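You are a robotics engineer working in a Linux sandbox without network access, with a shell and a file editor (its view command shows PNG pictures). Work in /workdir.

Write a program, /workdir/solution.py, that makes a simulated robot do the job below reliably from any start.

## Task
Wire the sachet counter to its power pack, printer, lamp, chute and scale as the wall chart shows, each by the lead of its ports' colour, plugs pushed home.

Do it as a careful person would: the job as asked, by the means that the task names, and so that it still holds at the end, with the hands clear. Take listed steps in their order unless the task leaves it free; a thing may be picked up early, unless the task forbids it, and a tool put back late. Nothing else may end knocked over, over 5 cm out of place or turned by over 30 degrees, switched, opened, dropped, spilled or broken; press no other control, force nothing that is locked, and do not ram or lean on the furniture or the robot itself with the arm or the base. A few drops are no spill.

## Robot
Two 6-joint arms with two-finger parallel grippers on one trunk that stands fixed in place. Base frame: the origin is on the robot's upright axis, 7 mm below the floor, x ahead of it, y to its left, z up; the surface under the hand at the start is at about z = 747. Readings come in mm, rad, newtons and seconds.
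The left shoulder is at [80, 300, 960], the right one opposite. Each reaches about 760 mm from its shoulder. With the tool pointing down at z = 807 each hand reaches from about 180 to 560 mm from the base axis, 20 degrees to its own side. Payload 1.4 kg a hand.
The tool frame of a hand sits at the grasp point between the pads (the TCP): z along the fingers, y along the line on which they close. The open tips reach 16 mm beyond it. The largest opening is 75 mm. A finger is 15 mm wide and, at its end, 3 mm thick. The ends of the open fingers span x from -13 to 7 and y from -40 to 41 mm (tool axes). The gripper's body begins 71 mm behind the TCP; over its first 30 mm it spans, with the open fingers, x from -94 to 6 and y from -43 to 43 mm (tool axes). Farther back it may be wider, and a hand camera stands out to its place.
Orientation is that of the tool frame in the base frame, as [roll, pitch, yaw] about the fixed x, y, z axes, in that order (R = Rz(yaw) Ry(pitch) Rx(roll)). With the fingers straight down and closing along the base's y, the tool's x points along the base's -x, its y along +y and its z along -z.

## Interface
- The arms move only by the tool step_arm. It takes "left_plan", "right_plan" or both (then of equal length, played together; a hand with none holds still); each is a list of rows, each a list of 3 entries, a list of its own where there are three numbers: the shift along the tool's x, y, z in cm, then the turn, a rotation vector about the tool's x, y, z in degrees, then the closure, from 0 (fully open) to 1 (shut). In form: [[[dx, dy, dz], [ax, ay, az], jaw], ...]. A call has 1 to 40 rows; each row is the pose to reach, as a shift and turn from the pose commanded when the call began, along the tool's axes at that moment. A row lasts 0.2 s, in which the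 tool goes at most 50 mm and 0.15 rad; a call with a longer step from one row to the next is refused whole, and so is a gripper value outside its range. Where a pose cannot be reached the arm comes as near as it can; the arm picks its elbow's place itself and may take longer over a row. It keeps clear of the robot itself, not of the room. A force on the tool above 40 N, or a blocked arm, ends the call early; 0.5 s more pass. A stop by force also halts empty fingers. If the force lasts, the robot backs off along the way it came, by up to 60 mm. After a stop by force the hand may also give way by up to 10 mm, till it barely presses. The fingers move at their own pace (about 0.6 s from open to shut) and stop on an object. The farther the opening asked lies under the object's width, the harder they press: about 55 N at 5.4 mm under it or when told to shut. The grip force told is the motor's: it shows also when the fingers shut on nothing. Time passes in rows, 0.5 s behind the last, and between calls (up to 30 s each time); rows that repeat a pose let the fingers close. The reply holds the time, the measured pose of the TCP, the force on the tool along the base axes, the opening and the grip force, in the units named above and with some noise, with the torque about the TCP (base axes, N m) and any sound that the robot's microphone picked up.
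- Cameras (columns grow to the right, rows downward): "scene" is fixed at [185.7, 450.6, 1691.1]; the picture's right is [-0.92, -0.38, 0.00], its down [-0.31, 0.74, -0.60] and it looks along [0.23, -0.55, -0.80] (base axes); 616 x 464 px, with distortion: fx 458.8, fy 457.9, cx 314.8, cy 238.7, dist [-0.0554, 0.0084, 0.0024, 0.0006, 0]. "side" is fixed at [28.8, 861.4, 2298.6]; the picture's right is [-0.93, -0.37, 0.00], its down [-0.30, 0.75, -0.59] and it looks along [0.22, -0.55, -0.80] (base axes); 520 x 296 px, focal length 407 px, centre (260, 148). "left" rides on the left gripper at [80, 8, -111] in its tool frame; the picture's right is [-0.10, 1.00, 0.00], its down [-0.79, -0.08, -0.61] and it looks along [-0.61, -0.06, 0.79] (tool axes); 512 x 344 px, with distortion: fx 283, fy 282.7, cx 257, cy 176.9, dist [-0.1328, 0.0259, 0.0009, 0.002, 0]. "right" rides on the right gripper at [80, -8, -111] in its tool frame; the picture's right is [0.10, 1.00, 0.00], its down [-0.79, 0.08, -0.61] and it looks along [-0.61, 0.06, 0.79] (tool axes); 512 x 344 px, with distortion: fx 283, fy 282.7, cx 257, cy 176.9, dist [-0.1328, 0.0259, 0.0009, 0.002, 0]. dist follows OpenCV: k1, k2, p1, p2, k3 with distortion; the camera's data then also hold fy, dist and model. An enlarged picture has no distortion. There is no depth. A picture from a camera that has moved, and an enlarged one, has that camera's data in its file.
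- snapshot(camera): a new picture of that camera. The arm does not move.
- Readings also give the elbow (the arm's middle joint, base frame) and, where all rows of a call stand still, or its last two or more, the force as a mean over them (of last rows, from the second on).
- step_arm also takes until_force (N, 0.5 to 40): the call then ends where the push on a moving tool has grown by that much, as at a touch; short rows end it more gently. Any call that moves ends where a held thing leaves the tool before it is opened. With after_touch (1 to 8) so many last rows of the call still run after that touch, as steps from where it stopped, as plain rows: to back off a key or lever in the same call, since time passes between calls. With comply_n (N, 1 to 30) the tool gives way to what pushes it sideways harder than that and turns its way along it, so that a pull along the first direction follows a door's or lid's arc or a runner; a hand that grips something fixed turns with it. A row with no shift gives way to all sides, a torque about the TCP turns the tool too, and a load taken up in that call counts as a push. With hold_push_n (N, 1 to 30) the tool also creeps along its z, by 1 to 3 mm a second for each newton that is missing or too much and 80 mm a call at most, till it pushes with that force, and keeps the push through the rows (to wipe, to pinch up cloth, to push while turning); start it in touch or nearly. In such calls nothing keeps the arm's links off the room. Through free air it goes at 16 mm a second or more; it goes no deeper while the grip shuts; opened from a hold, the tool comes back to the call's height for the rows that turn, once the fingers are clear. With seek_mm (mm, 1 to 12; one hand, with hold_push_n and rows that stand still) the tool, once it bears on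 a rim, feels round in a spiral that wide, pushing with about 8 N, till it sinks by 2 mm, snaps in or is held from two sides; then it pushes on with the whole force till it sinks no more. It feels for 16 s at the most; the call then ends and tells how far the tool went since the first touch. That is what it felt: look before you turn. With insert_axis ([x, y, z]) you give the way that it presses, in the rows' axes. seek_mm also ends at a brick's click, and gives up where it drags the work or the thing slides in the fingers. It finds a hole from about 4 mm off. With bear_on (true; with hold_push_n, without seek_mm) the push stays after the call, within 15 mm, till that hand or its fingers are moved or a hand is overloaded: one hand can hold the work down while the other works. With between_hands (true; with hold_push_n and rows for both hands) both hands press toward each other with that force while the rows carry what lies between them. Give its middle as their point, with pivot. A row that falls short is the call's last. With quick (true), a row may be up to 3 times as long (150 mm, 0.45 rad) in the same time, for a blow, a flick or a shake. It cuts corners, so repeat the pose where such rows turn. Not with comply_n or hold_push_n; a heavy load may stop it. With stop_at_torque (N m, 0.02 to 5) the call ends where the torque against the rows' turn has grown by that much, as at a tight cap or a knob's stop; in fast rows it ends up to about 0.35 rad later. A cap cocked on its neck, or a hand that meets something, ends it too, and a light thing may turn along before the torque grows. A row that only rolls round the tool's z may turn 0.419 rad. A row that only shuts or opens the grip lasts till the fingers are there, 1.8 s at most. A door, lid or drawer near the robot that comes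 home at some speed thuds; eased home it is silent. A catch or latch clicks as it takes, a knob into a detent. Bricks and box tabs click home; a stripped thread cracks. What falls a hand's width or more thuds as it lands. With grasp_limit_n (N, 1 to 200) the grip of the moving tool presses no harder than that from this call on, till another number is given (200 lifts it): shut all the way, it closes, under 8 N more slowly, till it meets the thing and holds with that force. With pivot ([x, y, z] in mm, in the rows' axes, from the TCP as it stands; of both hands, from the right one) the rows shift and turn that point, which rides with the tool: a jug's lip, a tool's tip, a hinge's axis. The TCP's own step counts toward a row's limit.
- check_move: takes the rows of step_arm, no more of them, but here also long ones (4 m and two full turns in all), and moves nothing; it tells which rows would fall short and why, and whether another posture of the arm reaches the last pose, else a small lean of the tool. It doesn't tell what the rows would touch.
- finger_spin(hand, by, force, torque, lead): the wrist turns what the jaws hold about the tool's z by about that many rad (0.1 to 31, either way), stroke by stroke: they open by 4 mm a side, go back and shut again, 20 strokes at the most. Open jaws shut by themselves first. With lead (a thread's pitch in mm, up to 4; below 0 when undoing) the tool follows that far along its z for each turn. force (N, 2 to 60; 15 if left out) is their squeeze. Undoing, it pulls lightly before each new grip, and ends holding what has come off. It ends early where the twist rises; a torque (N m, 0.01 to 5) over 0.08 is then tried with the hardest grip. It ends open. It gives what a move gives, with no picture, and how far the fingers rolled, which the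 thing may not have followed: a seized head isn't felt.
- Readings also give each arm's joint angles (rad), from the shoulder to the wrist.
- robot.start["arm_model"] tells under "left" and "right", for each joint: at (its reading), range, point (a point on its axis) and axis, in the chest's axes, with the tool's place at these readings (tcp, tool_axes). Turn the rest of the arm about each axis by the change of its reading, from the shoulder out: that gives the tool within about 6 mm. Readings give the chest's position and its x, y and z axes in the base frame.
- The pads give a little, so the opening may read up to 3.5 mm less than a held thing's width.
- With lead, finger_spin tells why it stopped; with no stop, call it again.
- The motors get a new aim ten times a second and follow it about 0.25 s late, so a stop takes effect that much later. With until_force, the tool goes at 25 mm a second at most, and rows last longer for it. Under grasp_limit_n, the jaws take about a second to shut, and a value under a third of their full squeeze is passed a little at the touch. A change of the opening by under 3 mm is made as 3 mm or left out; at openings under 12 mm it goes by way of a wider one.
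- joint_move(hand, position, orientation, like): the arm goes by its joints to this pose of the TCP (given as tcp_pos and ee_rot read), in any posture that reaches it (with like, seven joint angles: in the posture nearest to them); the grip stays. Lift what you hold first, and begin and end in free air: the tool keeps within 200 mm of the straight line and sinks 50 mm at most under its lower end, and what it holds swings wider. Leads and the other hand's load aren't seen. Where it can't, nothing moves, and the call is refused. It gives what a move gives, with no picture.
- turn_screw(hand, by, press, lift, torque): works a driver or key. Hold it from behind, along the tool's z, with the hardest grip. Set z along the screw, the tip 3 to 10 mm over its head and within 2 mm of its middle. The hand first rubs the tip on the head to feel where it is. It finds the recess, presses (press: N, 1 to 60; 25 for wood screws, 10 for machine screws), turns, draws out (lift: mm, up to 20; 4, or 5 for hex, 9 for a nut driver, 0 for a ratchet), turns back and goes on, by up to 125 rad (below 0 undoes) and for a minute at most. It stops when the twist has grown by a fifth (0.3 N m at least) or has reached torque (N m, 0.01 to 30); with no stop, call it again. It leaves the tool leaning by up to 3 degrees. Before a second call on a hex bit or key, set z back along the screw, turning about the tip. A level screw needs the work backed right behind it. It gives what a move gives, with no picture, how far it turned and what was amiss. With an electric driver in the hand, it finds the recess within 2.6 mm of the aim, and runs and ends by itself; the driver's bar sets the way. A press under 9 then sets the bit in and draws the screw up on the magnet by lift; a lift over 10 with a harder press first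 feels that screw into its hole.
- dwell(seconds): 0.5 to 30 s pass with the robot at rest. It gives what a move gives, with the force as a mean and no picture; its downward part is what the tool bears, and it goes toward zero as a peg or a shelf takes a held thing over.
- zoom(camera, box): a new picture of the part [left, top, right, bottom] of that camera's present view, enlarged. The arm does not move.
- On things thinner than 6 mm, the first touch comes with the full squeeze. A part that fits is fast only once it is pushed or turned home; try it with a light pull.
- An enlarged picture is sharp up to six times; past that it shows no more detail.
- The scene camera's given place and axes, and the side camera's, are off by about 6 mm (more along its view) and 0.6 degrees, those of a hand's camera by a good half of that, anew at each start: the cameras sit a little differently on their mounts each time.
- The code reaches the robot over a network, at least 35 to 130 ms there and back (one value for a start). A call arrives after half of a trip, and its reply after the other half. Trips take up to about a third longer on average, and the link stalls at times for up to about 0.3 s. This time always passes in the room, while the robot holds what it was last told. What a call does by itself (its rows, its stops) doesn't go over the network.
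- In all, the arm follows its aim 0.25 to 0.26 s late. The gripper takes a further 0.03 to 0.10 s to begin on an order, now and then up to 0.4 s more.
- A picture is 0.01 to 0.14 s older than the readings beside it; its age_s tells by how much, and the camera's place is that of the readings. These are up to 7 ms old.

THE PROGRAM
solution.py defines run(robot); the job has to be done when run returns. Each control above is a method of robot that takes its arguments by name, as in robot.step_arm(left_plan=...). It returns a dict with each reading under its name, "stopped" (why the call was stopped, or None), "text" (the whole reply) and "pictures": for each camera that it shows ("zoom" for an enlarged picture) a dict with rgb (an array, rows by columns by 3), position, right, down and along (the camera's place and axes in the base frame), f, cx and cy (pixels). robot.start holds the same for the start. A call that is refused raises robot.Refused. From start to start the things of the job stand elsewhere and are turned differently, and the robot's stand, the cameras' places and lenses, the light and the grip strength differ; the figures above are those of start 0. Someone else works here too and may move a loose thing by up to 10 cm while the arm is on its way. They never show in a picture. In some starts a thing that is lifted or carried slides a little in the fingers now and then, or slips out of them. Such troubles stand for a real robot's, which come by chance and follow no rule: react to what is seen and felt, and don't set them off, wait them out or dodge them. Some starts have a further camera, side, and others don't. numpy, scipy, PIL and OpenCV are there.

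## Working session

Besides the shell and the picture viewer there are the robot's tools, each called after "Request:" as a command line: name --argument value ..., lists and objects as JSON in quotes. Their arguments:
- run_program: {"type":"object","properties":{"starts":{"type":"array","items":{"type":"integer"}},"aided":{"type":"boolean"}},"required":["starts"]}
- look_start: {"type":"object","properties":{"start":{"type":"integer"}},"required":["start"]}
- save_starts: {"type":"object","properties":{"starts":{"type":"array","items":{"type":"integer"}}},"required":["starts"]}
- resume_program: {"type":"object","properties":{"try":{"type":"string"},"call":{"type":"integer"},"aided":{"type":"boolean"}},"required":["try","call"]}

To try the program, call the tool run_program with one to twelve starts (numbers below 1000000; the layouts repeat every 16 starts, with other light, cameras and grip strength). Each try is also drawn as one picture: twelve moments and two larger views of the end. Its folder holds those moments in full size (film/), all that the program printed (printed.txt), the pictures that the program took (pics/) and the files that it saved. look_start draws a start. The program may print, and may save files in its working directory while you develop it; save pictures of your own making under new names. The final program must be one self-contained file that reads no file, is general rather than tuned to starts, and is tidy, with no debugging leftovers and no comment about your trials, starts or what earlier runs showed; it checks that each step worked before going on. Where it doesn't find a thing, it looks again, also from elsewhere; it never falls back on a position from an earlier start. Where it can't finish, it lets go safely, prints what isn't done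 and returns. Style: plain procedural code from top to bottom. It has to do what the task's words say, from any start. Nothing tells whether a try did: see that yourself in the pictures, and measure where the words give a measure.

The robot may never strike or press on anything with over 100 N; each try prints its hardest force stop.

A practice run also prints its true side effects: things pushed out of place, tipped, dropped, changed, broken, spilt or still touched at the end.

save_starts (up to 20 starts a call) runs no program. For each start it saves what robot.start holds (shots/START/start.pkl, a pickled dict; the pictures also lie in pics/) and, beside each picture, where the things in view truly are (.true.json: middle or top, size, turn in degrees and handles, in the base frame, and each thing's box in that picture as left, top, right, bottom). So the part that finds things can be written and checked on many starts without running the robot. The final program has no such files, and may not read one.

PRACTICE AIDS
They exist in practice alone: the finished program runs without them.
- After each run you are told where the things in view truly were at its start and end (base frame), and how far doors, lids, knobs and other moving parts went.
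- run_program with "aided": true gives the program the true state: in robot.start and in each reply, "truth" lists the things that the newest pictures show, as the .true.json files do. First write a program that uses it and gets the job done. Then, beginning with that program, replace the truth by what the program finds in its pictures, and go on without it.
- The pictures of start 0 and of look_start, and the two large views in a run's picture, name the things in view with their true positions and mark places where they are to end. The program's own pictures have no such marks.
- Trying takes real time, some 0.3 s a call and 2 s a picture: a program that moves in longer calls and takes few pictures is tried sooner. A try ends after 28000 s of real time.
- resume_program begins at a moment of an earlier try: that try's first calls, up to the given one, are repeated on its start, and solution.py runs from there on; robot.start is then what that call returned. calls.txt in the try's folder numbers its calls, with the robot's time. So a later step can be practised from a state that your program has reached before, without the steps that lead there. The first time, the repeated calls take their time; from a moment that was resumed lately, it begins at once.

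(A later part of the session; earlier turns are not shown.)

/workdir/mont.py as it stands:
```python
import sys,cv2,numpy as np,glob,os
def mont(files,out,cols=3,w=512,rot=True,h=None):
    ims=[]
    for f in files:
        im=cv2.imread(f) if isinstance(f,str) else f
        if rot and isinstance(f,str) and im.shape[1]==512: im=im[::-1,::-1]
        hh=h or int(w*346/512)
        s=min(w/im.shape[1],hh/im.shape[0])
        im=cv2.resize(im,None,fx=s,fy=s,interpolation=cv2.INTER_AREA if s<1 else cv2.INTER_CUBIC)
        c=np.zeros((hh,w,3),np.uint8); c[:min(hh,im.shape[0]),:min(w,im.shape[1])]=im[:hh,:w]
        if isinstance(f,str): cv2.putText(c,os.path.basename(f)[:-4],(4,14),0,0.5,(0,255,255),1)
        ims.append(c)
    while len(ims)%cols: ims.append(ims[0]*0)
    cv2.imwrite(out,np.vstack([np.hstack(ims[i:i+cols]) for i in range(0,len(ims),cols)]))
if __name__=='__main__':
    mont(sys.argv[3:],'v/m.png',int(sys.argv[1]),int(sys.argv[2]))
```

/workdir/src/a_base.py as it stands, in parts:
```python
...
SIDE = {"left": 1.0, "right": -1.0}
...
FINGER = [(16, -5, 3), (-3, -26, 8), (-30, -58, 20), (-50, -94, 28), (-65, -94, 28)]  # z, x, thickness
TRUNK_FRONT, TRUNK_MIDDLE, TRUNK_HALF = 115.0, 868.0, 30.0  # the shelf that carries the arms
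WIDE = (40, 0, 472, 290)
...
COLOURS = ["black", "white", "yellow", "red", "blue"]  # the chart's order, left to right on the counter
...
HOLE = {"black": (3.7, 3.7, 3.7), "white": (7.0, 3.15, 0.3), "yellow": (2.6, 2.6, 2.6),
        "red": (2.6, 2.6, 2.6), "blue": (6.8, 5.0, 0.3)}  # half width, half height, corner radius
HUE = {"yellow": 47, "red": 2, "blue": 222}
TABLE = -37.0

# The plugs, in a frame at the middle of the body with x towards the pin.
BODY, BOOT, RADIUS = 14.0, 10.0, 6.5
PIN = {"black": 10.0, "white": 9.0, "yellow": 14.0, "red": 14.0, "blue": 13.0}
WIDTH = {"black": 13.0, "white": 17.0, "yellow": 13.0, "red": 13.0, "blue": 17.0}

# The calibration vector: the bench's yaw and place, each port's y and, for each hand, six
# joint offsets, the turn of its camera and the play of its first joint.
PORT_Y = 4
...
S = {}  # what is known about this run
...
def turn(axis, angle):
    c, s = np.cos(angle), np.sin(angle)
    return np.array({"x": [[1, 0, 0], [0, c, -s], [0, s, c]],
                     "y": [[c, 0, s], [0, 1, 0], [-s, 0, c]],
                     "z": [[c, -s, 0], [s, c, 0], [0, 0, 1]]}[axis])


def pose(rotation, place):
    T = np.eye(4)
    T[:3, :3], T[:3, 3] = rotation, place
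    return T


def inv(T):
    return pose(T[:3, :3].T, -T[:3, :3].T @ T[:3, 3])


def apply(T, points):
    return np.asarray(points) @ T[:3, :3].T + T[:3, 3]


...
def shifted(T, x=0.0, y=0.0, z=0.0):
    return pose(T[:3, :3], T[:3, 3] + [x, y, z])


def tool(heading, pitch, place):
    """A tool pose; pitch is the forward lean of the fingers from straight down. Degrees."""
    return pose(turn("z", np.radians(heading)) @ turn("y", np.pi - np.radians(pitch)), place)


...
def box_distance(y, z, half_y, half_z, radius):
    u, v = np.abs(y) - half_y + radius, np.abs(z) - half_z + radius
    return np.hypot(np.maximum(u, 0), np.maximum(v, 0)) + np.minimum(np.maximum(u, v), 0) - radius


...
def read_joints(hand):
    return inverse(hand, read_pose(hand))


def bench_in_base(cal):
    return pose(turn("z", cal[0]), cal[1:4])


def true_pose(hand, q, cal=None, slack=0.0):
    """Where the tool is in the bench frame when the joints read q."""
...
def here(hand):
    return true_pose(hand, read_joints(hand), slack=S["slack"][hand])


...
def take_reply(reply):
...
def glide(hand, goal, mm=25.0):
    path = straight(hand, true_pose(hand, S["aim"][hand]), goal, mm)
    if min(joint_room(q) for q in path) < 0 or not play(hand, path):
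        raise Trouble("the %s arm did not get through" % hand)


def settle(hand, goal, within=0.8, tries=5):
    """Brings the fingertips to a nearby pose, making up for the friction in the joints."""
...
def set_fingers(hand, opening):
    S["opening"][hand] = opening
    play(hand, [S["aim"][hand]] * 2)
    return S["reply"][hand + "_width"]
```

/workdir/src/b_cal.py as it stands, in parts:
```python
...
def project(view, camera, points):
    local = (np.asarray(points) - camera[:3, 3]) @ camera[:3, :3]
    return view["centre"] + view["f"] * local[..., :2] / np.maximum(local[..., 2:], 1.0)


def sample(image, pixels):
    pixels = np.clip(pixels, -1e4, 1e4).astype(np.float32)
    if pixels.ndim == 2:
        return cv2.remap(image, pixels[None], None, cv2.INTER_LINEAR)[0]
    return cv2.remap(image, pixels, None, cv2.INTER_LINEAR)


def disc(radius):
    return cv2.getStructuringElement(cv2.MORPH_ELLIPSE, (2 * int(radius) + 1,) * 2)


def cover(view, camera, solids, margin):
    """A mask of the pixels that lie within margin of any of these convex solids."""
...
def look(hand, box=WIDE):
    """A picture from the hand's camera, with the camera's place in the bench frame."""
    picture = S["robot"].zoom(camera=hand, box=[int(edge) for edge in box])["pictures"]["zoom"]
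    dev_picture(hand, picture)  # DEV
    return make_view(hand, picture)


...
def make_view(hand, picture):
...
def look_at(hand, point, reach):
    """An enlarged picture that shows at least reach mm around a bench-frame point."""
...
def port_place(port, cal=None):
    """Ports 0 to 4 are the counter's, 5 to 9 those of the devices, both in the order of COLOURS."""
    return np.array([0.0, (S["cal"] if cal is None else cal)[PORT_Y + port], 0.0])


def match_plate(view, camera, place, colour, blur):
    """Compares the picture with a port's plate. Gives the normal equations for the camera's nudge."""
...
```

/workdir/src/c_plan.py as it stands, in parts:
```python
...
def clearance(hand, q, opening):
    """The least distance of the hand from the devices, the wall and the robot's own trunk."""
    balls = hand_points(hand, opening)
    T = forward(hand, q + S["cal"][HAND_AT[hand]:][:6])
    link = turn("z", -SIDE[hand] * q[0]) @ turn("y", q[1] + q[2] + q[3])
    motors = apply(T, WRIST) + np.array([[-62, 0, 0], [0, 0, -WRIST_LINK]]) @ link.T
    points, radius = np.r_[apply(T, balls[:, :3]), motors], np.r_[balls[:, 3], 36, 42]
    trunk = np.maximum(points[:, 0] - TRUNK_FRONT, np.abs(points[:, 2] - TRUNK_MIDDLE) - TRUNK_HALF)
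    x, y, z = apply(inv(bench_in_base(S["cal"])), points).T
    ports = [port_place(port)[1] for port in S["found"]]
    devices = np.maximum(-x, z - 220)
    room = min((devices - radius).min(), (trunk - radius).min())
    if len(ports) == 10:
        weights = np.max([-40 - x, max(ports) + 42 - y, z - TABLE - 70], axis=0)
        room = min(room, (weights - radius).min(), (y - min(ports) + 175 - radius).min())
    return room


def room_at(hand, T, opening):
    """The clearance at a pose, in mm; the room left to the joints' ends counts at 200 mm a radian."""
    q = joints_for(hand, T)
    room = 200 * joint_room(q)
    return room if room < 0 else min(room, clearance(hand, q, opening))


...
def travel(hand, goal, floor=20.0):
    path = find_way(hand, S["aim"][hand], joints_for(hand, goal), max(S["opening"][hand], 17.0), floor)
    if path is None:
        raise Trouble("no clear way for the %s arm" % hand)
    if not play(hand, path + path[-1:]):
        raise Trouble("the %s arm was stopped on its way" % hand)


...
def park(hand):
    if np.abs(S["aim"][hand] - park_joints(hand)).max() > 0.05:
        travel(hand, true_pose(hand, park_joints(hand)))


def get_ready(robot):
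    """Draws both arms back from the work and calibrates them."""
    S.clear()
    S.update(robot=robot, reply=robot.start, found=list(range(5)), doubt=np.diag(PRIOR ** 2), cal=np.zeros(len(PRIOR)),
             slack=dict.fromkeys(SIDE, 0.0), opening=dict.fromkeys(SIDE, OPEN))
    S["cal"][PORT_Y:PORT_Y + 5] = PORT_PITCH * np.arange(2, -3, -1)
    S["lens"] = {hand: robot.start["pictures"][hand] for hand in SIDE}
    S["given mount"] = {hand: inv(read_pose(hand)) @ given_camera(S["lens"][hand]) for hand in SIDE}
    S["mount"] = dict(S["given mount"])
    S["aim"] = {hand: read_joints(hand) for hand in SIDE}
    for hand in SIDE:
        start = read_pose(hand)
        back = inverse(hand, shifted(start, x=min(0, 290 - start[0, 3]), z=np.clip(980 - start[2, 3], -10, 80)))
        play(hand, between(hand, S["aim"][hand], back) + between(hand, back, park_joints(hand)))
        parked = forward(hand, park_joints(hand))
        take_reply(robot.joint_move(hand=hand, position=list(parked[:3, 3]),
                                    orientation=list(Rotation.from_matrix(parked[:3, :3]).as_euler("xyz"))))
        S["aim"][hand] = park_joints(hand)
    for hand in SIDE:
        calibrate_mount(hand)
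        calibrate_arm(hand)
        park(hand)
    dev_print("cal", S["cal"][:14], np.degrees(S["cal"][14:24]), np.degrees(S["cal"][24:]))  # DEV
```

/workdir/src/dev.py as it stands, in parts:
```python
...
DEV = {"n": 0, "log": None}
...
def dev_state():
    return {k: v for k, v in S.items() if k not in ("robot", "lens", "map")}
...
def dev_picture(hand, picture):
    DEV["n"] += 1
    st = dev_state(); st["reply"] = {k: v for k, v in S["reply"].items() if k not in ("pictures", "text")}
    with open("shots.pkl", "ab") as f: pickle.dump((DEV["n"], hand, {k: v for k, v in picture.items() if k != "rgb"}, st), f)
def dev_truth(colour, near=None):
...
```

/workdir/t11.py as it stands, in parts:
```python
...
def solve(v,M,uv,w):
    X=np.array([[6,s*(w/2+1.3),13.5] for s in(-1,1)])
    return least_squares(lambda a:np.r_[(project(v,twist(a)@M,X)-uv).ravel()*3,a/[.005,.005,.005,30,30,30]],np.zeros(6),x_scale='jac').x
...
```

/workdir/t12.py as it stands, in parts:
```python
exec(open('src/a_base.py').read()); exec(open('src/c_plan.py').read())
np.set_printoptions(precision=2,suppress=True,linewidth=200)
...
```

View /workdir/v/m.png

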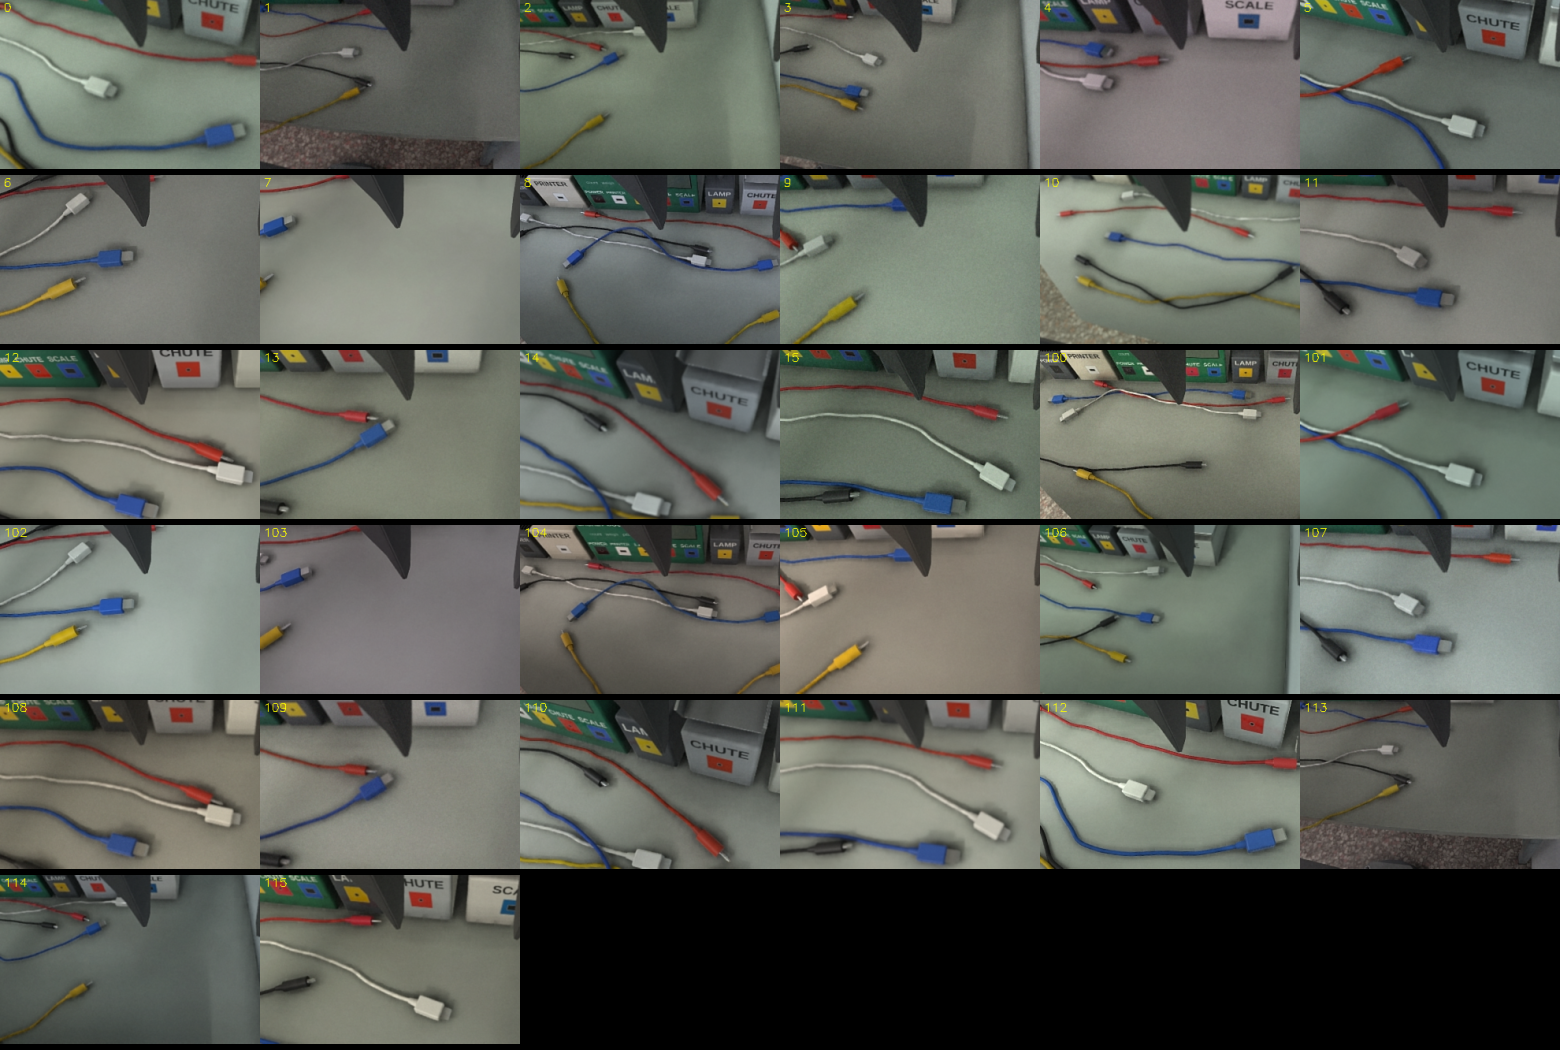

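```bash
cd /workdir; export OMP_NUM_THREADS=1 OPENBLAS_NUM_THREADS=1
python3 - <<'E'
import re
s=open('src/a_base.py').read()
s=s.replace("TRUNK_FRONT, TRUNK_MIDDLE, TRUNK_HALF = 115.0, 868.0, 30.0","TRUNK_FRONT, TRUNK_MIDDLE, TRUNK_HALF = 156.0, 821.0, 37.0")
open('src/a_base.py','w').write(s)
s=open('src/c_plan.py').read()
s=s.replace("""    x, y, z = apply(inv(bench""","""    shoulder = np.maximum(np.hypot(points[:, 0] - 60, np.abs(points[:, 1]) - 300) - 46, points[:, 2] - 1000)
    trunk = np.minimum(trunk, shoulder)
    x, y, z = apply(inv(bench""")
open('src/c_plan.py','w').write(s)
E
cat > src/d_see.py <<'E'
# ---------------------------------------------------------------- finding the plugs

def lying(x, y, heading):
    """The pose of a plug that lies on the table."""
    return pose(turn("z", np.radians(heading)), [x, y, TABLE + RADIUS])


def heading_of(plug):
    return np.degrees(np.arctan2(plug[1, 0], plug[0, 0]))


def seat(port):
    """The pose of a plug that is home in this port."""
    return pose(np.eye(3), port_place(port) - [BODY, 0, 0])


def prism(back, front, half_y, half_z, radius):
    angles = np.radians(np.arange(7.5, 360, 15))
    c, s = np.cos(angles), np.sin(angles)
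    ring = np.c_[(half_y - radius) * np.sign(c) + radius * c, (half_z - radius) * np.sign(s) + radius * s]
    return np.array([[x, y, z] for x in (back, front) for y, z in ring])


def plug_solids(colour):
    """The body, the boot and the pin of a plug."""
    half = WIDTH[colour] / 2
    return [prism(-BODY, BODY, half, RADIUS, RADIUS if half == RADIUS else 2.0),
            prism(-BODY - BOOT, -BODY, 4, 4, 4), prism(BODY, BODY + PIN[colour], *HOLE[colour])]


def map_at(layer, points):
    """The values of a map layer under bench-frame points."""
    return sample(layer, np.asarray(points)[..., :2] - MAP_CORNER)


def make_map(views):
    """Layers over the table, a pixel to the mm: each colour's leads, and what is not bare table."""
    x, y = np.meshgrid(np.arange(MAP_CORNER[0], 0), np.arange(MAP_CORNER[1], -MAP_CORNER[1]))
    grid = np.dstack([x, y, 0 * x + TABLE + 5])
    best, shade, table = np.zeros(x.shape), np.zeros(grid.shape, np.float32), np.zeros(x.shape, bool)
    plugged = [apply(seat(port), solid) for port in S["plugged"] for solid in plug_solids(COLOURS[port % 5])]
    for view in views:
        pixels = project(view, view["camera"], grid)
        free = view["free"] * (1 - cover(view, view["camera"], plugged, 4))
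        seen = (sample(free, pixels) > 0.99) & (x < -3)
        if (seen & (x > -250)).sum() < 2000:
            continue
        patch = sample(cv2.GaussianBlur(view["image"], (0, 0), 0.6), pixels)
        usual = np.median(patch[seen & (x > -250)], axis=0)
        filled = np.where(seen[..., None], patch, usual).astype(np.uint8)
        ground = cv2.blur(cv2.medianBlur(filled, 61).astype(np.float32), (15, 15))
        tint = np.log((ground + 4) / (usual + 4))
        inner = np.minimum(cv2.distanceTransform(seen.astype(np.uint8), cv2.DIST_L2, 3), 25)
        weight = inner / np.linalg.norm(grid - view["camera"][:3, 3], axis=2) ** 2
        better = weight > best
        best[better], shade[better] = weight[better], np.log((patch + 4) / (ground + 4))[better]
        table[better] = ((np.ptp(tint, axis=2) < 0.1) & (np.abs(tint.mean(2) + 0.15) < 0.5))[better]
    r, g, b = np.moveaxis(shade, -1, 0)
    measures = {"black": (-shade.max(2), 0.35, 0.65), "white": (shade.min(2), 0.05, 0.17),
                "yellow": (np.minimum(r, g) - b, 0.3, 0.7), "red": (r - np.maximum(g, b), 0.35, 0.65),
                "blue": (b - (r + 2 * g) / 3, 0.25, 0.55)}
    layers = {colour: np.float32(np.clip((value - low) / (high - low), 0, 1) * table)
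              for colour, (value, low, high) in measures.items()}
    layers["unseen"] = np.float32(~table)
    layers["shade"] = shade  # DEV
    return layers


def plug_pattern(colour, heading):
    """Weights that add up to 1 over a plug with its cord and bare table around it."""
    x, y = np.meshgrid(np.arange(-36, 37), np.arange(-36, 37))
    along, across, _ = np.moveaxis(np.dstack([x, y, 0 * x]) @ turn("z", np.radians(heading)), -1, 0)
    distance = box_distance(along, across, BODY, WIDTH[colour] / 2, 1)
    body = np.clip(-distance - 0.5, 0, 1)
    around = np.clip(3 - np.abs(distance - 4), 0, 1) * ((along > -BODY) | (np.abs(across) > 6))
    cord = np.clip(2.5 - np.abs(across), 0, 1) * (np.abs(along + BODY + 10) < 9)
    pin = np.clip(2.5 - np.abs(across), 0, 1) * (np.abs(along - BODY - 10) < 9)
    return np.float32(0.75 * body / body.sum() + 0.25 * cord / cord.sum() - 0.75 * around / around.sum() - 0.1 * pin / pin.sum())


def find_plugs(layers, colour):
    """The plugs of this colour on the map, the clearest first."""
    layer = np.pad(layers[colour], 50)
    bulk, found = cv2.blur(layer, (11, 11)), []
    patterns = [plug_pattern(colour, heading) for heading in range(0, 360, 5)]
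    for _ in range(10):
        row, column = np.unravel_index(np.argmax(bulk), bulk.shape)
        if bulk[row, column] < 0.55:
            break
        part = layer[row - 48:row + 49, column - 48:column + 49]
        scores = np.array([cv2.matchTemplate(part, pattern, cv2.TM_CCORR) for pattern in patterns])
        step, dy, dx = np.unravel_index(np.argmax(scores), scores.shape)
        found.append((scores.max(), lying(*(np.array([column + dx, row + dy]) - 62 + MAP_CORNER), 5 * step)))
        cv2.circle(bulk, (int(column), int(row)), 14, 0, -1)
    plugs = []
    for score, plug in sorted(found, key=lambda entry: -entry[0]):
        if all(np.linalg.norm(plug[:2, 3] - other[:2, 3]) > 16 for other in plugs):
            dev_print("  plug", colour, plug[:2, 3], round(heading_of(plug)), score)  # DEV
        if score > 0.5 and all(np.linalg.norm(plug[:2, 3] - other[:2, 3]) > 16 for other in plugs):
            plugs.append(plug)
    return plugs


E
python3 - <<'E'
s=open('/workdir/src/a_base.py').read()
s=s.replace("TABLE = -37.0\n","TABLE = -37.0\nMAP_CORNER = np.array([-360.0, -540.0])\n")
open('/workdir/src/a_base.py','w').write(s)
s=open('/workdir/src/c_plan.py').read()
s=s.replace("slack=dict.fromkeys(SIDE, 0.0), opening","plugged=[], slack=dict.fromkeys(SIDE, 0.0), opening")
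open('/workdir/src/c_plan.py','w').write(s)
open('/workdir/src/dev.py','a').write('''def dev_map_image(layers, plugs=()):
    a = np.clip(120 * np.exp(layers["shade"]), 0, 255) * (1 - 0.5 * layers["unseen"][..., None])
    b = np.full(a.shape, 110.0) * (1 - 0.5 * layers["unseen"][..., None])
    for c, rgb in zip(COLOURS, [(0, 0, 0), (255, 255, 255), (255, 220, 0), (255, 0, 0), (0, 60, 255)]):
        b += layers[c][..., None] * (np.array(rgb) - b)
    b = np.ascontiguousarray(b)
    for p in plugs:
        pts = np.round(apply(p, [[-16, 11, 0], [16, 11, 0], [30, 0, 0], [16, -11, 0], [-16, -11, 0]])[:, :2] - MAP_CORNER).astype(np.int32)
        cv2.polylines(b, [pts], True, (0, 255, 0), 1)
    return [np.ascontiguousarray(i.transpose(1, 0, 2)[::-1, ::-1]).astype(np.uint8) for i in (a, b)]
def dev_resume(robot, folder, n):
    with open("/workdir/runs/%s/shots.pkl" % folder, "rb") as f:
        while True:
            k, hand, pic, st = pickle.load(f)
            if k > n: break
    assert k == n + 1
    S.clear(); S.update(st); S["robot"] = robot; S["reply"] = robot.start; DEV["n"] = n
    S["lens"] = pickle.load(open("/workdir/runs/%s/lens.pkl" % folder, "rb"))
''')
s=open('/workdir/src/dev.py').read()
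s=s.replace('''    st = dev_state();''','''    if not os.path.exists("lens.pkl"): pickle.dump(S["lens"], open("lens.pkl", "wb"))
    st = dev_state();''')
open('/workdir/src/dev.py','w').write(s)
E
cat > off.py <<'E'
# offline helpers
import glob,pickle,sys,os
for f in sorted(glob.glob('/workdir/src/[a-g]_*.py'))+['/workdir/src/dev.py']: exec(open(f).read())
from mont import mont
QUIET=[False]
def dev_print(*a):
    if not QUIET[0]: print(*[round(float(x),2) if isinstance(x,(float,np.floating)) else x for x in a])
def dev_save(*a): pass
def unp(path):
    L=[]
    with open(path,'rb') as f:
        try:
            while True: L.append(pickle.load(f))
        except EOFError: pass
    return L
def shots(folder):
    L=unp(f'/workdir/runs/{folder}/shots.pkl'); files=sorted(glob.glob(f'/workdir/runs/{folder}/pics/*_zoom.png'),key=lambda f:int(os.path.basename(f).split('_')[0]))
    return [(*l,f) for l,f in zip(L,files[-len(L):])]
def load(shot):
    n,hand,pic,st,f=shot
    S.clear(); S['plugged']=[]; S.update(st); pic=dict(pic); pic['rgb']=cv2.imread(f)[:,:,::-1]
    v=make_view(hand,pic); v['n']=n; v['file']=f
    return v
E
cat > t13.py <<'E'
exec(open('off.py').read())
import time
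out=[]
for r in ['008_start5','008_start10']:
    views=[load(s) for s in shots(r)[-8:]]
    t=time.time(); L=make_map(views); P=[]; print(time.time()-t)
    for c in COLOURS:
        P+=find_plugs(L,c); print(c,[t[[0,1,3]].round() for t in dev_truth(c)])
    print(time.time()-t)
    out+=dev_map_image(L,P)
cv2.imwrite('v/m.png',np.vstack(out)[:,:,::-1])
E
python3 t13.py
```

```text
0.7830390930175781
  plug black [-249. -194.] -90 0.94
  plug black [-193.  235.] 85 0.93
  plug black [-195.  216.] -90 0.8
  plug black [-355.   48.] 100 0.77
  plug black [-348.  -69.] -100 0.77
  plug black [-344. -138.] 125 0.72
  plug black [-234.    8.] -100 0.65
black [array([-196.,  238.,   82.]), array([-244., -190.,  -88.])]
  plug white [-326.  -86.] 95 0.94
  plug white [-102. -246.] -90 0.91
  plug white [-324. -153.] -90 0.83
  plug white [-93. 189.] 85 0.83
  plug white [-324. -128.] -90 0.76
white [array([-95., 191.,  89.]), array([ -96., -241.,  -91.])]
  plug yellow [-239. -306.] -100 0.98
  plug yellow [-230.  127.] 90 0.69
  plug yellow [-224.   34.] 80 0.64
yellow [array([-231.,  129.,   93.]), array([-233., -300., -102.])]
  plug red [ -51. -133.] -45 0.99
  plug red [-106.   85.] 75 0.62
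  plug red [-16. 256.] 30 0.57
  plug red [-89. 113.] 60 0.54
red [array([-20., 258.,  68.]), array([ -47., -125.,  -45.])]
  plug blue [-140.  132.] 120 0.79
  plug blue [-148. -241.] -125 0.49
blue [array([-141.,  137.,  125.]), array([-181., -254., -157.])]
2.098585367202759
0.7418577671051025
  plug black [-212.  154.] 80 0.97
  plug black [-167. -250.] -50 0.95
  plug black [-214.  137.] -90 0.82
  plug black [-354. -240.] 105 0.66
  plug black [-224. -164.] 110 0.64
  plug black [-303.  158.] 80 0.51
  plug black [-16. 529.] 160 0.36
black [array([-208.,  154.,   78.]), array([-164., -250.,  -49.])]
  plug white [ -36. -297.] -75 0.95
  plug white [-38. 131.] 105 0.92
  plug white [-344. -208.] -80 0.59
  plug white [-345. -172.] 85 0.53
  plug white [-211.  311.] -115 0.36
white [array([-33., 129., 111.]), array([ -32., -297.,  -78.])]
  plug yellow [-252.  122.] 85 0.99
  plug yellow [-229. -305.] -100 0.97
  plug yellow [-253.  104.] -90 0.76
yellow [array([-246.,  122.,   81.]), array([-224., -304.,  -97.])]
  plug red [-116.  264.] 110 0.98
  plug red [ -95. -155.] -105 0.95
red [array([-108.,  264.,  109.]), array([ -90., -157., -106.])]
  plug blue [-150.  106.] 90 0.99
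  plug blue [-147. -328.] -90 0.62
  plug blue [-150. -308.] 95 0.41
blue [array([-145.,  104.,   90.]), array([-142., -327.,  -90.])]
1.9759047031402588
```

View /workdir/v/m.png

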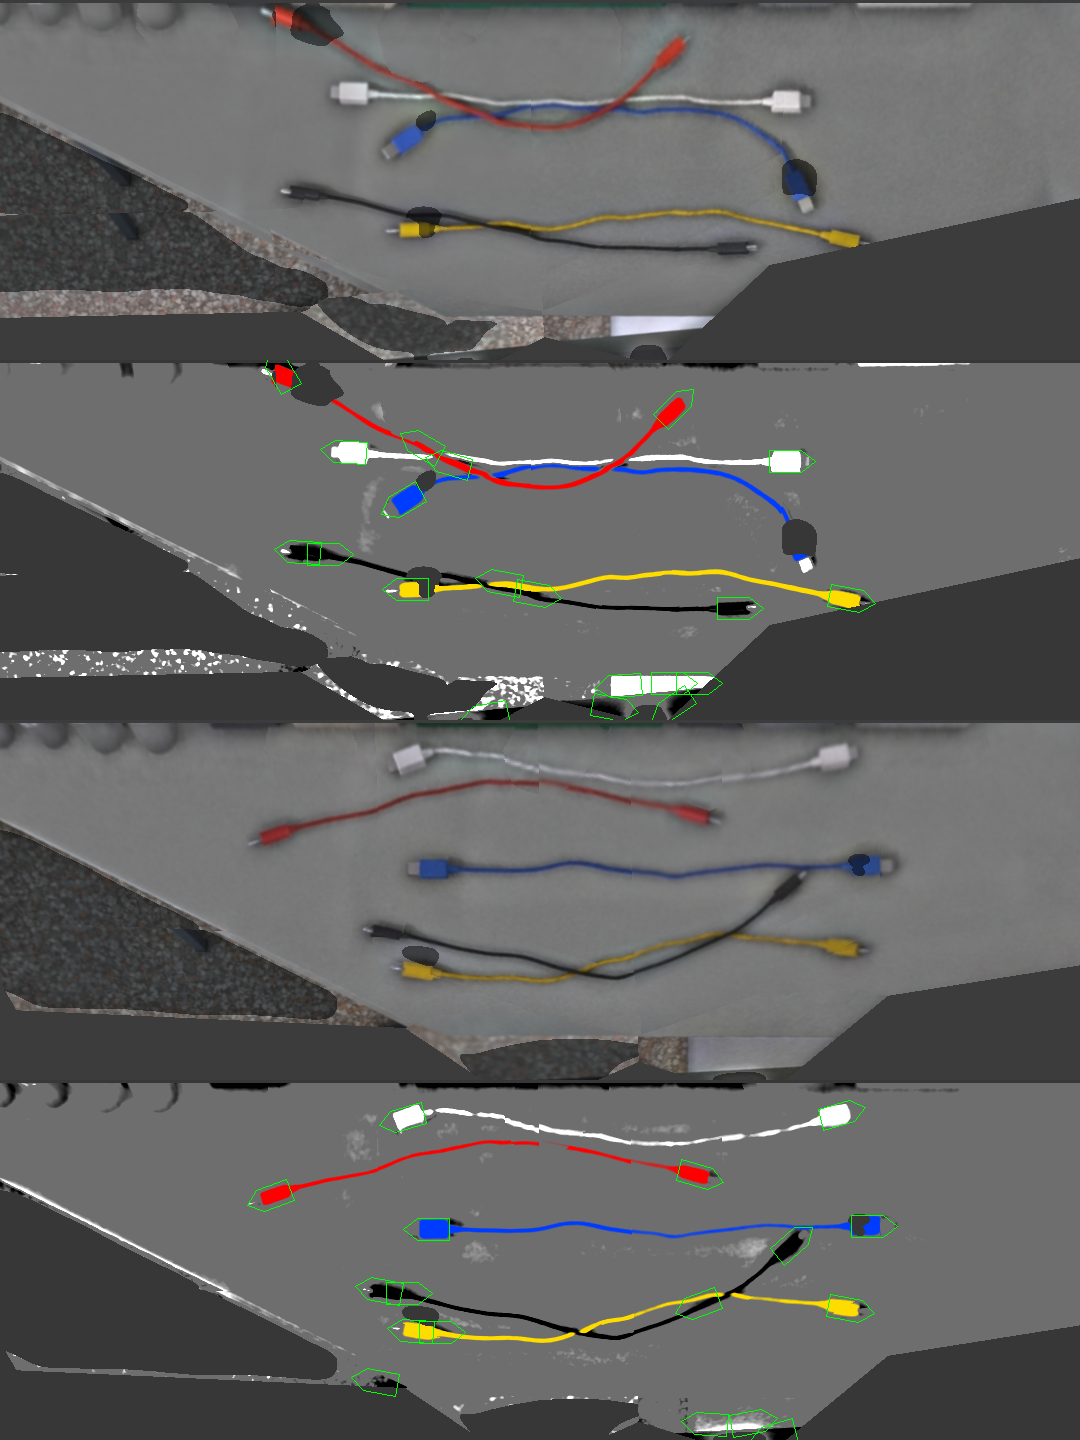

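```bash
cd /workdir; export OMP_NUM_THREADS=1 OPENBLAS_NUM_THREADS=1
python3 - <<'E'
s=open('src/d_see.py').read()
a=s.index('def make_map'); b=s.index('def plug_pattern')
s=s[:a]+'''def against_table(patch, seen):
    """The log ratio of a top view to the bare table around each place, and where the table is."""
    shade = np.log(patch + 4)
    shade = (shade - np.median(shade[seen], axis=0)) * seen[..., None]
    grey = shade.mean(2)
    level = cv2.medianBlur(np.uint8(np.clip(128 + 100 * grey, 0, 255)), 61) / 100 - 1.28
    bare = np.uint8(seen & (np.ptp(cv2.blur(shade, (3, 3)), axis=2) < 0.1) & (np.abs(grey - level) < 0.1) & (level > -0.7))
    bare = cv2.morphologyEx(cv2.medianBlur(bare, 3), cv2.MORPH_OPEN, disc(4))
    weight = np.float32(bare)
    ground = cv2.GaussianBlur(shade * weight[..., None], (0, 0), 14) / (cv2.GaussianBlur(weight, (0, 0), 14) + 1e-4)[..., None]
    return shade - ground, bare


def make_map(views):
    """Layers over the table, a pixel to the mm: how much each place looks like each colour's lead."""
    x, y = np.meshgrid(np.arange(MAP_CORNER[0], 0), np.arange(MAP_CORNER[1], -MAP_CORNER[1]))
    grid = np.dstack([x, y, 0 * x + TABLE + 5])
    layers = {name: np.zeros(x.shape, np.float32) for name in COLOURS + ["bare", "weight"]}
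    layers["shade"] = np.zeros(grid.shape, np.float32)  # DEV
    plugged = [apply(seat(port), solid) for port in S["plugged"] for solid in plug_solids(COLOURS[port % 5])[:2]]
    for view in views:
        pixels = project(view, view["camera"], grid)
        seen = (sample(view["free"], pixels) > 0.99) & (x < -3)
        if seen.sum() < 2000:
            continue
        shade, bare = against_table(sample(cv2.GaussianBlur(view["image"], (0, 0), 0.7), pixels), seen)
        r, g, b = np.moveaxis(shade, -1, 0)
        new = {"black": -shade.max(2), "white": shade.min(2), "yellow": np.minimum(r, g) - b,
               "red": r - np.maximum(g, b), "blue": b - (r + 2 * g) / 3}
        near = seen * cv2.dilate(bare, disc(18))
        loose = near * (1 - sample(cover(view, view["camera"], plugged, 3), pixels))
        for colour in COLOURS:
            full = np.clip(cv2.blur(new[colour] * near, (9, 9))[:, :-12].max(), *CONTRAST[colour])
            new[colour] = np.clip(new[colour] / full / 0.6 - (0.6 if colour == "black" else 0.4), 0, 1) * loose
        inner = np.minimum(cv2.distanceTransform(np.uint8(seen | (x >= -3)), cv2.DIST_L2, 3), 30)
        new.update(bare=bare, weight=inner / np.linalg.norm(grid - view["camera"][:3, 3], axis=2) ** 2)
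        new["shade"] = shade  # DEV
        better = new["weight"] > layers["weight"]
        for name in new:
            layers[name][better] = new[name][better]
    layers["table"] = cv2.morphologyEx(layers["bare"], cv2.MORPH_CLOSE, disc(30))
    return layers


'''+s[b:]
open('src/d_see.py','w').write(s)
s=open('src/a_base.py').read()
s=s.replace("MAP_CORNER = np.array([-360.0, -540.0])","MAP_CORNER = np.array([-310.0, -540.0])")
s=s.replace('''
# The calibration vector''','''CONTRAST = {"black": (0.75, 1.3), "white": (0.2, 0.6), "yellow": (0.7, 1.8), "red": (0.7, 1.6), "blue": (0.5, 1.2)}

# The calibration vector''')
open('src/a_base.py','w').write(s)
s=open('src/dev.py').read()
s=s.replace('(1 - 0.5 * layers["unseen"][..., None])','(0.5 + 0.5 * layers["table"][..., None])')
open('src/dev.py','w').write(s)
E
python3 t13.py
```

```text
1.2102422714233398
  plug black [-249. -194.] -90 0.78
  plug black [-194.  234.] 85 0.77
  plug black [-175.  416.] -130 0.7
  plug black [-218.  120.] 95 0.63
  plug black [-233.   12.] -100 0.61
  plug black [-219.   71.] -95 0.58
black [array([-196.,  238.,   82.]), array([-244., -190.,  -88.])]
  plug white [-102. -246.] -90 0.93
  plug white [-93. 186.] 85 0.9
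white [array([-95., 191.,  89.]), array([ -96., -241.,  -91.])]
  plug yellow [-230.  125.] 95 0.9
  plug yellow [-239. -305.] -100 0.87
yellow [array([-231.,  129.,   93.]), array([-233., -300., -102.])]
  plug red [ -52. -133.] -45 0.92
  plug red [-19. 253.] 70 0.86
red [array([-20., 258.,  68.]), array([ -47., -125.,  -45.])]
  plug blue [-186. -259.] -155 0.93
  plug blue [-140.  132.] 125 0.92
blue [array([-141.,  137.,  125.]), array([-181., -254., -157.])]
2.3603365421295166
1.1698904037475586
  plug black [-168. -249.] -50 0.84
  plug black [-212.  154.] 80 0.8
  plug black [-212.  349.] 65 0.65
  plug black [-214.  134.] -100 0.62
  plug black [-115.  529.] 65 0.57
black [array([-208.,  154.,   78.]), array([-164., -250.,  -49.])]
  plug white [-38. 131.] 105 0.65
  plug white [ -39. -281.] -70 0.46
white [array([-33., 129., 111.]), array([ -32., -297.,  -78.])]
  plug yellow [-252.  121.] 85 0.92
  plug yellow [-229. -305.] -100 0.87
  plug yellow [-253.  105.] -90 0.72
yellow [array([-246.,  122.,   81.]), array([-224., -304.,  -97.])]
  plug red [-116.  265.] 110 0.9
  plug red [ -95. -155.] -105 0.89
red [array([-108.,  264.,  109.]), array([ -90., -157., -106.])]
  plug blue [-150.  106.] 90 0.96
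  plug blue [-146. -327.] -90 0.93
blue [array([-145.,  104.,   90.]), array([-142., -327.,  -90.])]
2.170898199081421
```

View /workdir/v/m.png

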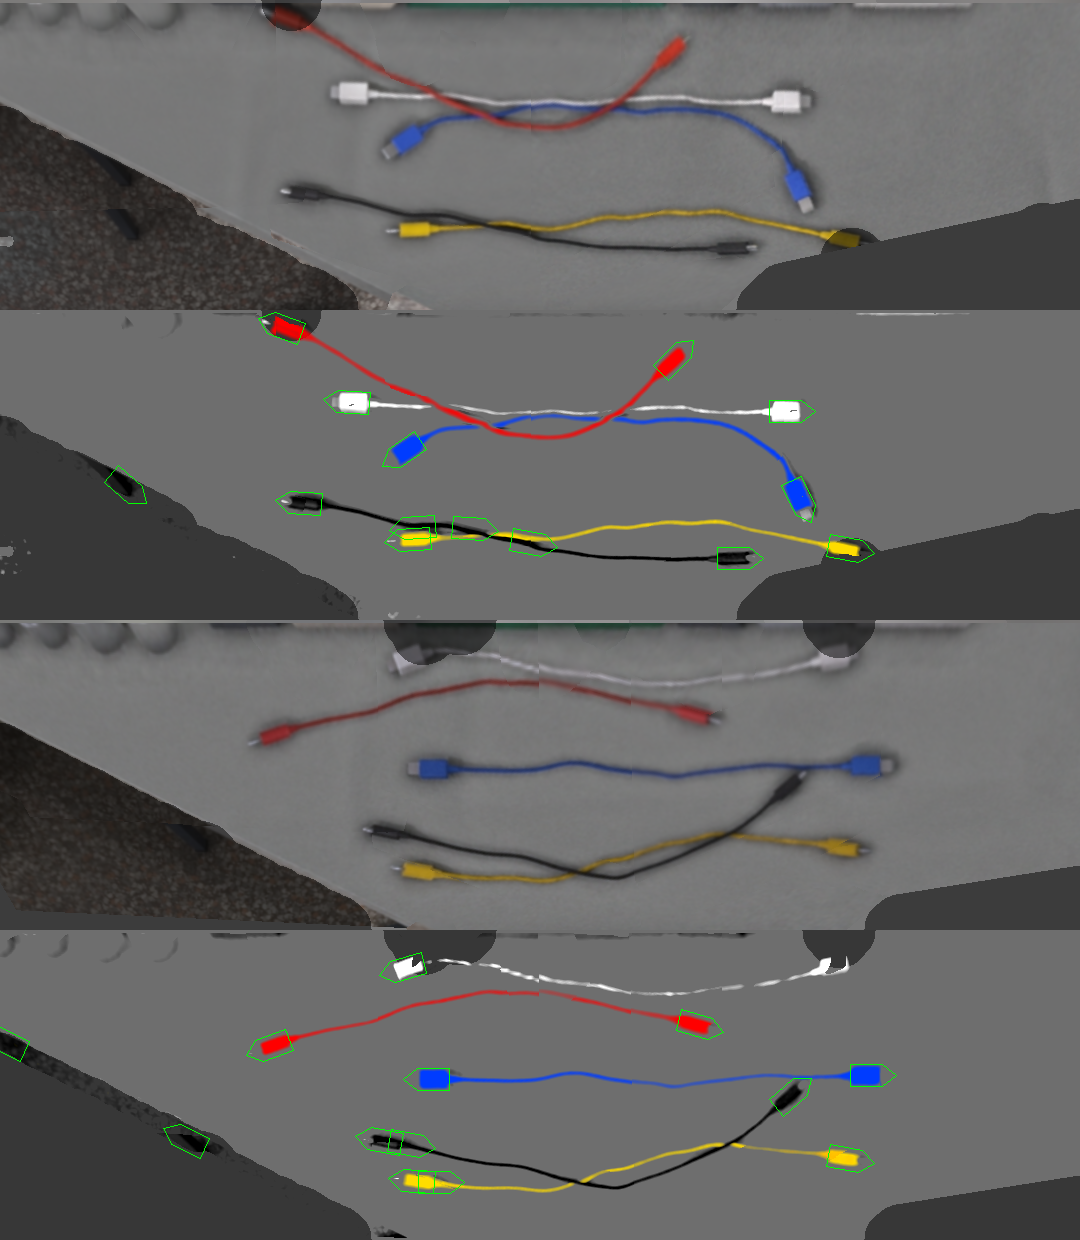

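```bash
cd /workdir; export OMP_NUM_THREADS=1 OPENBLAS_NUM_THREADS=1
python3 - <<'E'
s=open('src/d_see.py').read()
s=s.replace('''    weight = np.float32(bare)
    ground = cv2.GaussianBlur(shade * weight[..., None], (0, 0), 14) / (cv2.GaussianBlur(weight, (0, 0), 14) + 1e-4)[..., None]
    return shade - ground, bare
''','''    weight = np.float32(bare * (np.abs(grey - level) < 0.06))
    ground = cv2.GaussianBlur(shade * weight[..., None], (0, 0), 14) / (cv2.GaussianBlur(weight, (0, 0), 14) + 1e-4)[..., None]
    table = np.zeros_like(bare)
    parts = [part[:, 0] for part in cv2.findContours(bare, cv2.RETR_EXTERNAL, cv2.CHAIN_APPROX_SIMPLE)[0]
             if cv2.contourArea(part) > 1000]
    if parts:
        rim = np.concatenate(parts)
        cv2.fillConvexPoly(table, cv2.convexHull(np.r_[rim, rim + np.int32([60, 0])]), 1)
    return shade - ground, bare, table * seen
''')
s=s.replace("shade, bare = against_table","shade, bare, table = against_table")
s=s.replace('''        near = seen * cv2.dilate(bare, disc(18))
        loose = near *''','''        loose = table *''').replace("new[colour] * near","new[colour] * table")
s=s.replace('new.update(bare=bare, weight','new.update(bare=bare, table=table, weight').replace('["bare", "weight"]','["bare", "table", "weight"]')
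s=s.replace('''    layers["table"] = cv2.morphologyEx(layers["bare"], cv2.MORPH_CLOSE, disc(30))
''','')
s=s.replace('''    pin = np.clip(2.5 - np.abs(across), 0, 1) * (np.abs(along - BODY - 10) < 9)
    return np.float32(0.75 * body / body.sum() + 0.25 * cord / cord.sum() - 0.75 * around / around.sum() - 0.1 * pin / pin.sum())''',
'''    ahead = (np.abs(across) < 9) * (np.abs(along - BODY - 13) < 8)
    return np.float32(0.8 * body / body.sum() + 0.2 * cord / cord.sum() - 0.6 * around / around.sum() - 0.7 * ahead / ahead.sum())''')
open('src/d_see.py','w').write(s)
E
python3 t13.py | grep -v array
cat > src/e5.py <<'E'
def survey():
    views = []
    for hand in SIDE:
        s = SIDE[hand]; S["opening"][hand] = 0.0
        near = inv(bench_in_base(S["cal"])) @ tool(0, 0, [250, 190 * s, 965])
        for x in (max(near[0, 3], -270), -160):
            goal = tool(0, 0, [x, 200 * s - 10, 195])
            dev_print("survey room", room_at(hand, goal, 0.0))
            if room_at(hand, goal, 0.0) > 5:
                travel(hand, goal)
                views += [look(hand, box) for box in ((0, 0, 300, 202), (212, 0, 512, 202))]
        park(hand)
    L = make_map(views)
    plugs = {c: find_plugs(L, c)[:2] for c in COLOURS}
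    dev_save("map", np.vstack(dev_map_image(L, sum(plugs.values(), []))))
    return L, plugs

def grip_pose(pitch, along, lift=0.0):
    p = np.radians(pitch)
    return tool(0, pitch, [along, 0, 6.5 * np.sin(p) + 16 * np.cos(p) - RADIUS + lift])

def state(hand, what):
    r = S["reply"]; T = here(hand)
    dev_print(what, "at", T[:3, 3], "aim-at", true_pose(hand, S["aim"][hand])[:3, 3] - T[:3, 3], "pitch", np.degrees(np.arccos(-T[2, 2])), "F", r[hand + "_wrist_force"], "w", r[hand + "_width"], r[hand + "_gripper_force"], r["stopped"])

def one(hand, colour, plug, port):
    G = grip_pose(50, -13)
    S["opening"][hand] = WIDTH[colour] + 14
    travel(hand, shifted(plug @ grip_pose(20, -13), z=65))
    view = look_at(hand, plug[:3, 3], 60)
    found = find_plugs(make_map([view]), colour)
    plug = min(found, key=lambda p: np.linalg.norm(p[:3, 3] - plug[:3, 3]))
    S["plug"] = (colour, plug)
    look_at(hand, plug[:3, 3], 28)
    goal = shifted(plug @ G, z=20)
    travel(hand, shifted(goal, z=8)); state(hand, "hover0"); settle(hand, goal); state(hand, "hover"); dev_print("goal", goal[:3, 3])
    look_at(hand, plug[:3, 3], 28)
    settle(hand, shifted(plug @ G, z=8), tries=3); state(hand, "low")
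    for z in (3, 0, -2):
        settle(hand, shifted(plug @ G, z=z), tries=1); state(hand, "down %d" % z)
    look_at(hand, plug[:3, 3], 22)
    set_fingers(hand, 0.0); state(hand, "shut")
    look_at(hand, plug[:3, 3], 18)
    held = inv(G)
    glide(hand, shifted(plug @ G, z=55), 12); state(hand, "lifted")
    look_at(hand, (here(hand) @ held)[:3, 3], 18)
    dev_print("truth", dev_truth(colour, here(hand)[:3, 3]))
    pre = shifted(seat(port) @ G, x=-PIN[colour])
    travel(hand, shifted(pre, x=-50, z=25), 10); state(hand, "carried")
    glide(hand, shifted(pre, x=-25), 10); settle(hand, shifted(pre, x=-15)); state(hand, "pre")
    view = look_at(hand, port_place(port), 60)
    for p in range(10):
        m = match_plate(view, view["camera"], port_place(p), COLOURS[p % 5], 1)
        if m: dev_print("plate", p, np.linalg.solve(m["H"][4:, 4:] + 0.1 * np.eye(2), m["b"][4:]), m["quality"], m["seen"])
    look_at(hand, (here(hand) @ held)[:3, 3], 20)
    settle(hand, shifted(pre, x=-8), tries=2); settle(hand, shifted(pre, x=-3), tries=3); state(hand, "near")
    dev_print("truth", dev_truth(colour, here(hand)[:3, 3]))
    look_at(hand, (here(hand) @ held)[:3, 3], 20)
    axis = list(G[0, :3])
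    take_reply(S["robot"].step_arm(**{hand + "_plan": [[[0, 0, 0], [0, 0, 0], 1.0]] * 3}, hold_push_n=27, seek_mm=4, insert_axis=axis))
    state(hand, "sought"); dev_print("seat", (seat(port) @ G)[:3, 3])
    look_at(hand, (here(hand) @ held)[:3, 3], 20)
    S["aim"][hand] = read_joints(hand)
    set_fingers(hand, WIDTH[colour] + 12); state(hand, "open")
    dev_print("truth", dev_truth(colour, here(hand)[:3, 3]))
    look_at(hand, seat(port)[:3, 3], 20)
    glide(hand, shifted(here(hand), x=-12, z=30), 10)
    travel(hand, tool(0, 15, [-95, port_place(port)[1], 75]))
    look_at(hand, seat(port)[:3, 3], 30); look(hand)
    S["plugged"].append(port)
    park(hand)

def run(robot):
    get_ready(robot)
    L, plugs = survey()
    G = grip_pose(50, -13); done = 0
    for _ in range(3):
        options = []
        for i, colour in enumerate(COLOURS):
            ports = sorted([p for p in (i, i + 5) if p not in S["plugged"]], key=lambda p: port_place(p)[1])
            for plug, port in zip(sorted(plugs[colour][:len(ports)], key=lambda p: p[1, 3]), ports):
                free = min(map_at(L["bare"], apply(plug, [[x, y, 0] for x in (-15, -5, 5) for y in (-20, 20)])).mean(), 0.8)
                for hand in SIDE:
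                    room = min(room_at(hand, plug @ G, 30), room_at(hand, seat(port) @ G, 13) + 10, room_at(hand, shifted(plug @ grip_pose(20, -13), z=65), 30))
                    if room > 6: options.append((min(room, 20) + 100 * free + 60 * (len(ports) == 1) + 0.1 * plug[0, 3], hand, colour, plug, port))
        best = max(options, key=lambda o: o[0]); dev_print("choose", best[1], best[2], best[3][:3, 3], best[4], len(options))
        one(*best[1:])
        L, plugs = survey()
E
cat src/a_base.py src/b_cal.py src/c_plan.py src/d_see.py src/dev.py src/e5.py > solution.py
```

```text
1.0172460079193115
  plug black [-194.  234.] 85 0.79
  plug black [-249. -194.] -90 0.79
  plug black [-218.  125.] 95 0.55
  plug black [-234.    9.] -100 0.47
  plug black [-220.   74.] -100 0.45
  plug white [-102. -246.] -90 0.95
  plug white [-93. 186.] 85 0.93
  plug yellow [-230.  125.] 95 0.92
  plug yellow [-240. -305.] -105 0.9
  plug red [ -52. -133.] -45 0.94
  plug red [-18. 252.] 65 0.86
  plug blue [-186. -258.] -160 0.95
  plug blue [-140.  132.] 125 0.93
1.9706385135650635
1.0247082710266113
  plug black [-168. -249.] -50 0.84
  plug black [-212.  153.] 80 0.8
  plug white [ -35. -295.] -70 0.87
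  plug white [-38. 131.] 105 0.79
  plug yellow [-252.  121.] 85 0.92
  plug yellow [-229. -304.] -100 0.88
  plug red [-116.  265.] 110 0.91
  plug red [ -95. -155.] -105 0.91
  plug blue [-150.  106.] 90 0.97
  plug blue [-146. -327.] -90 0.94
1.9884753227233887
```

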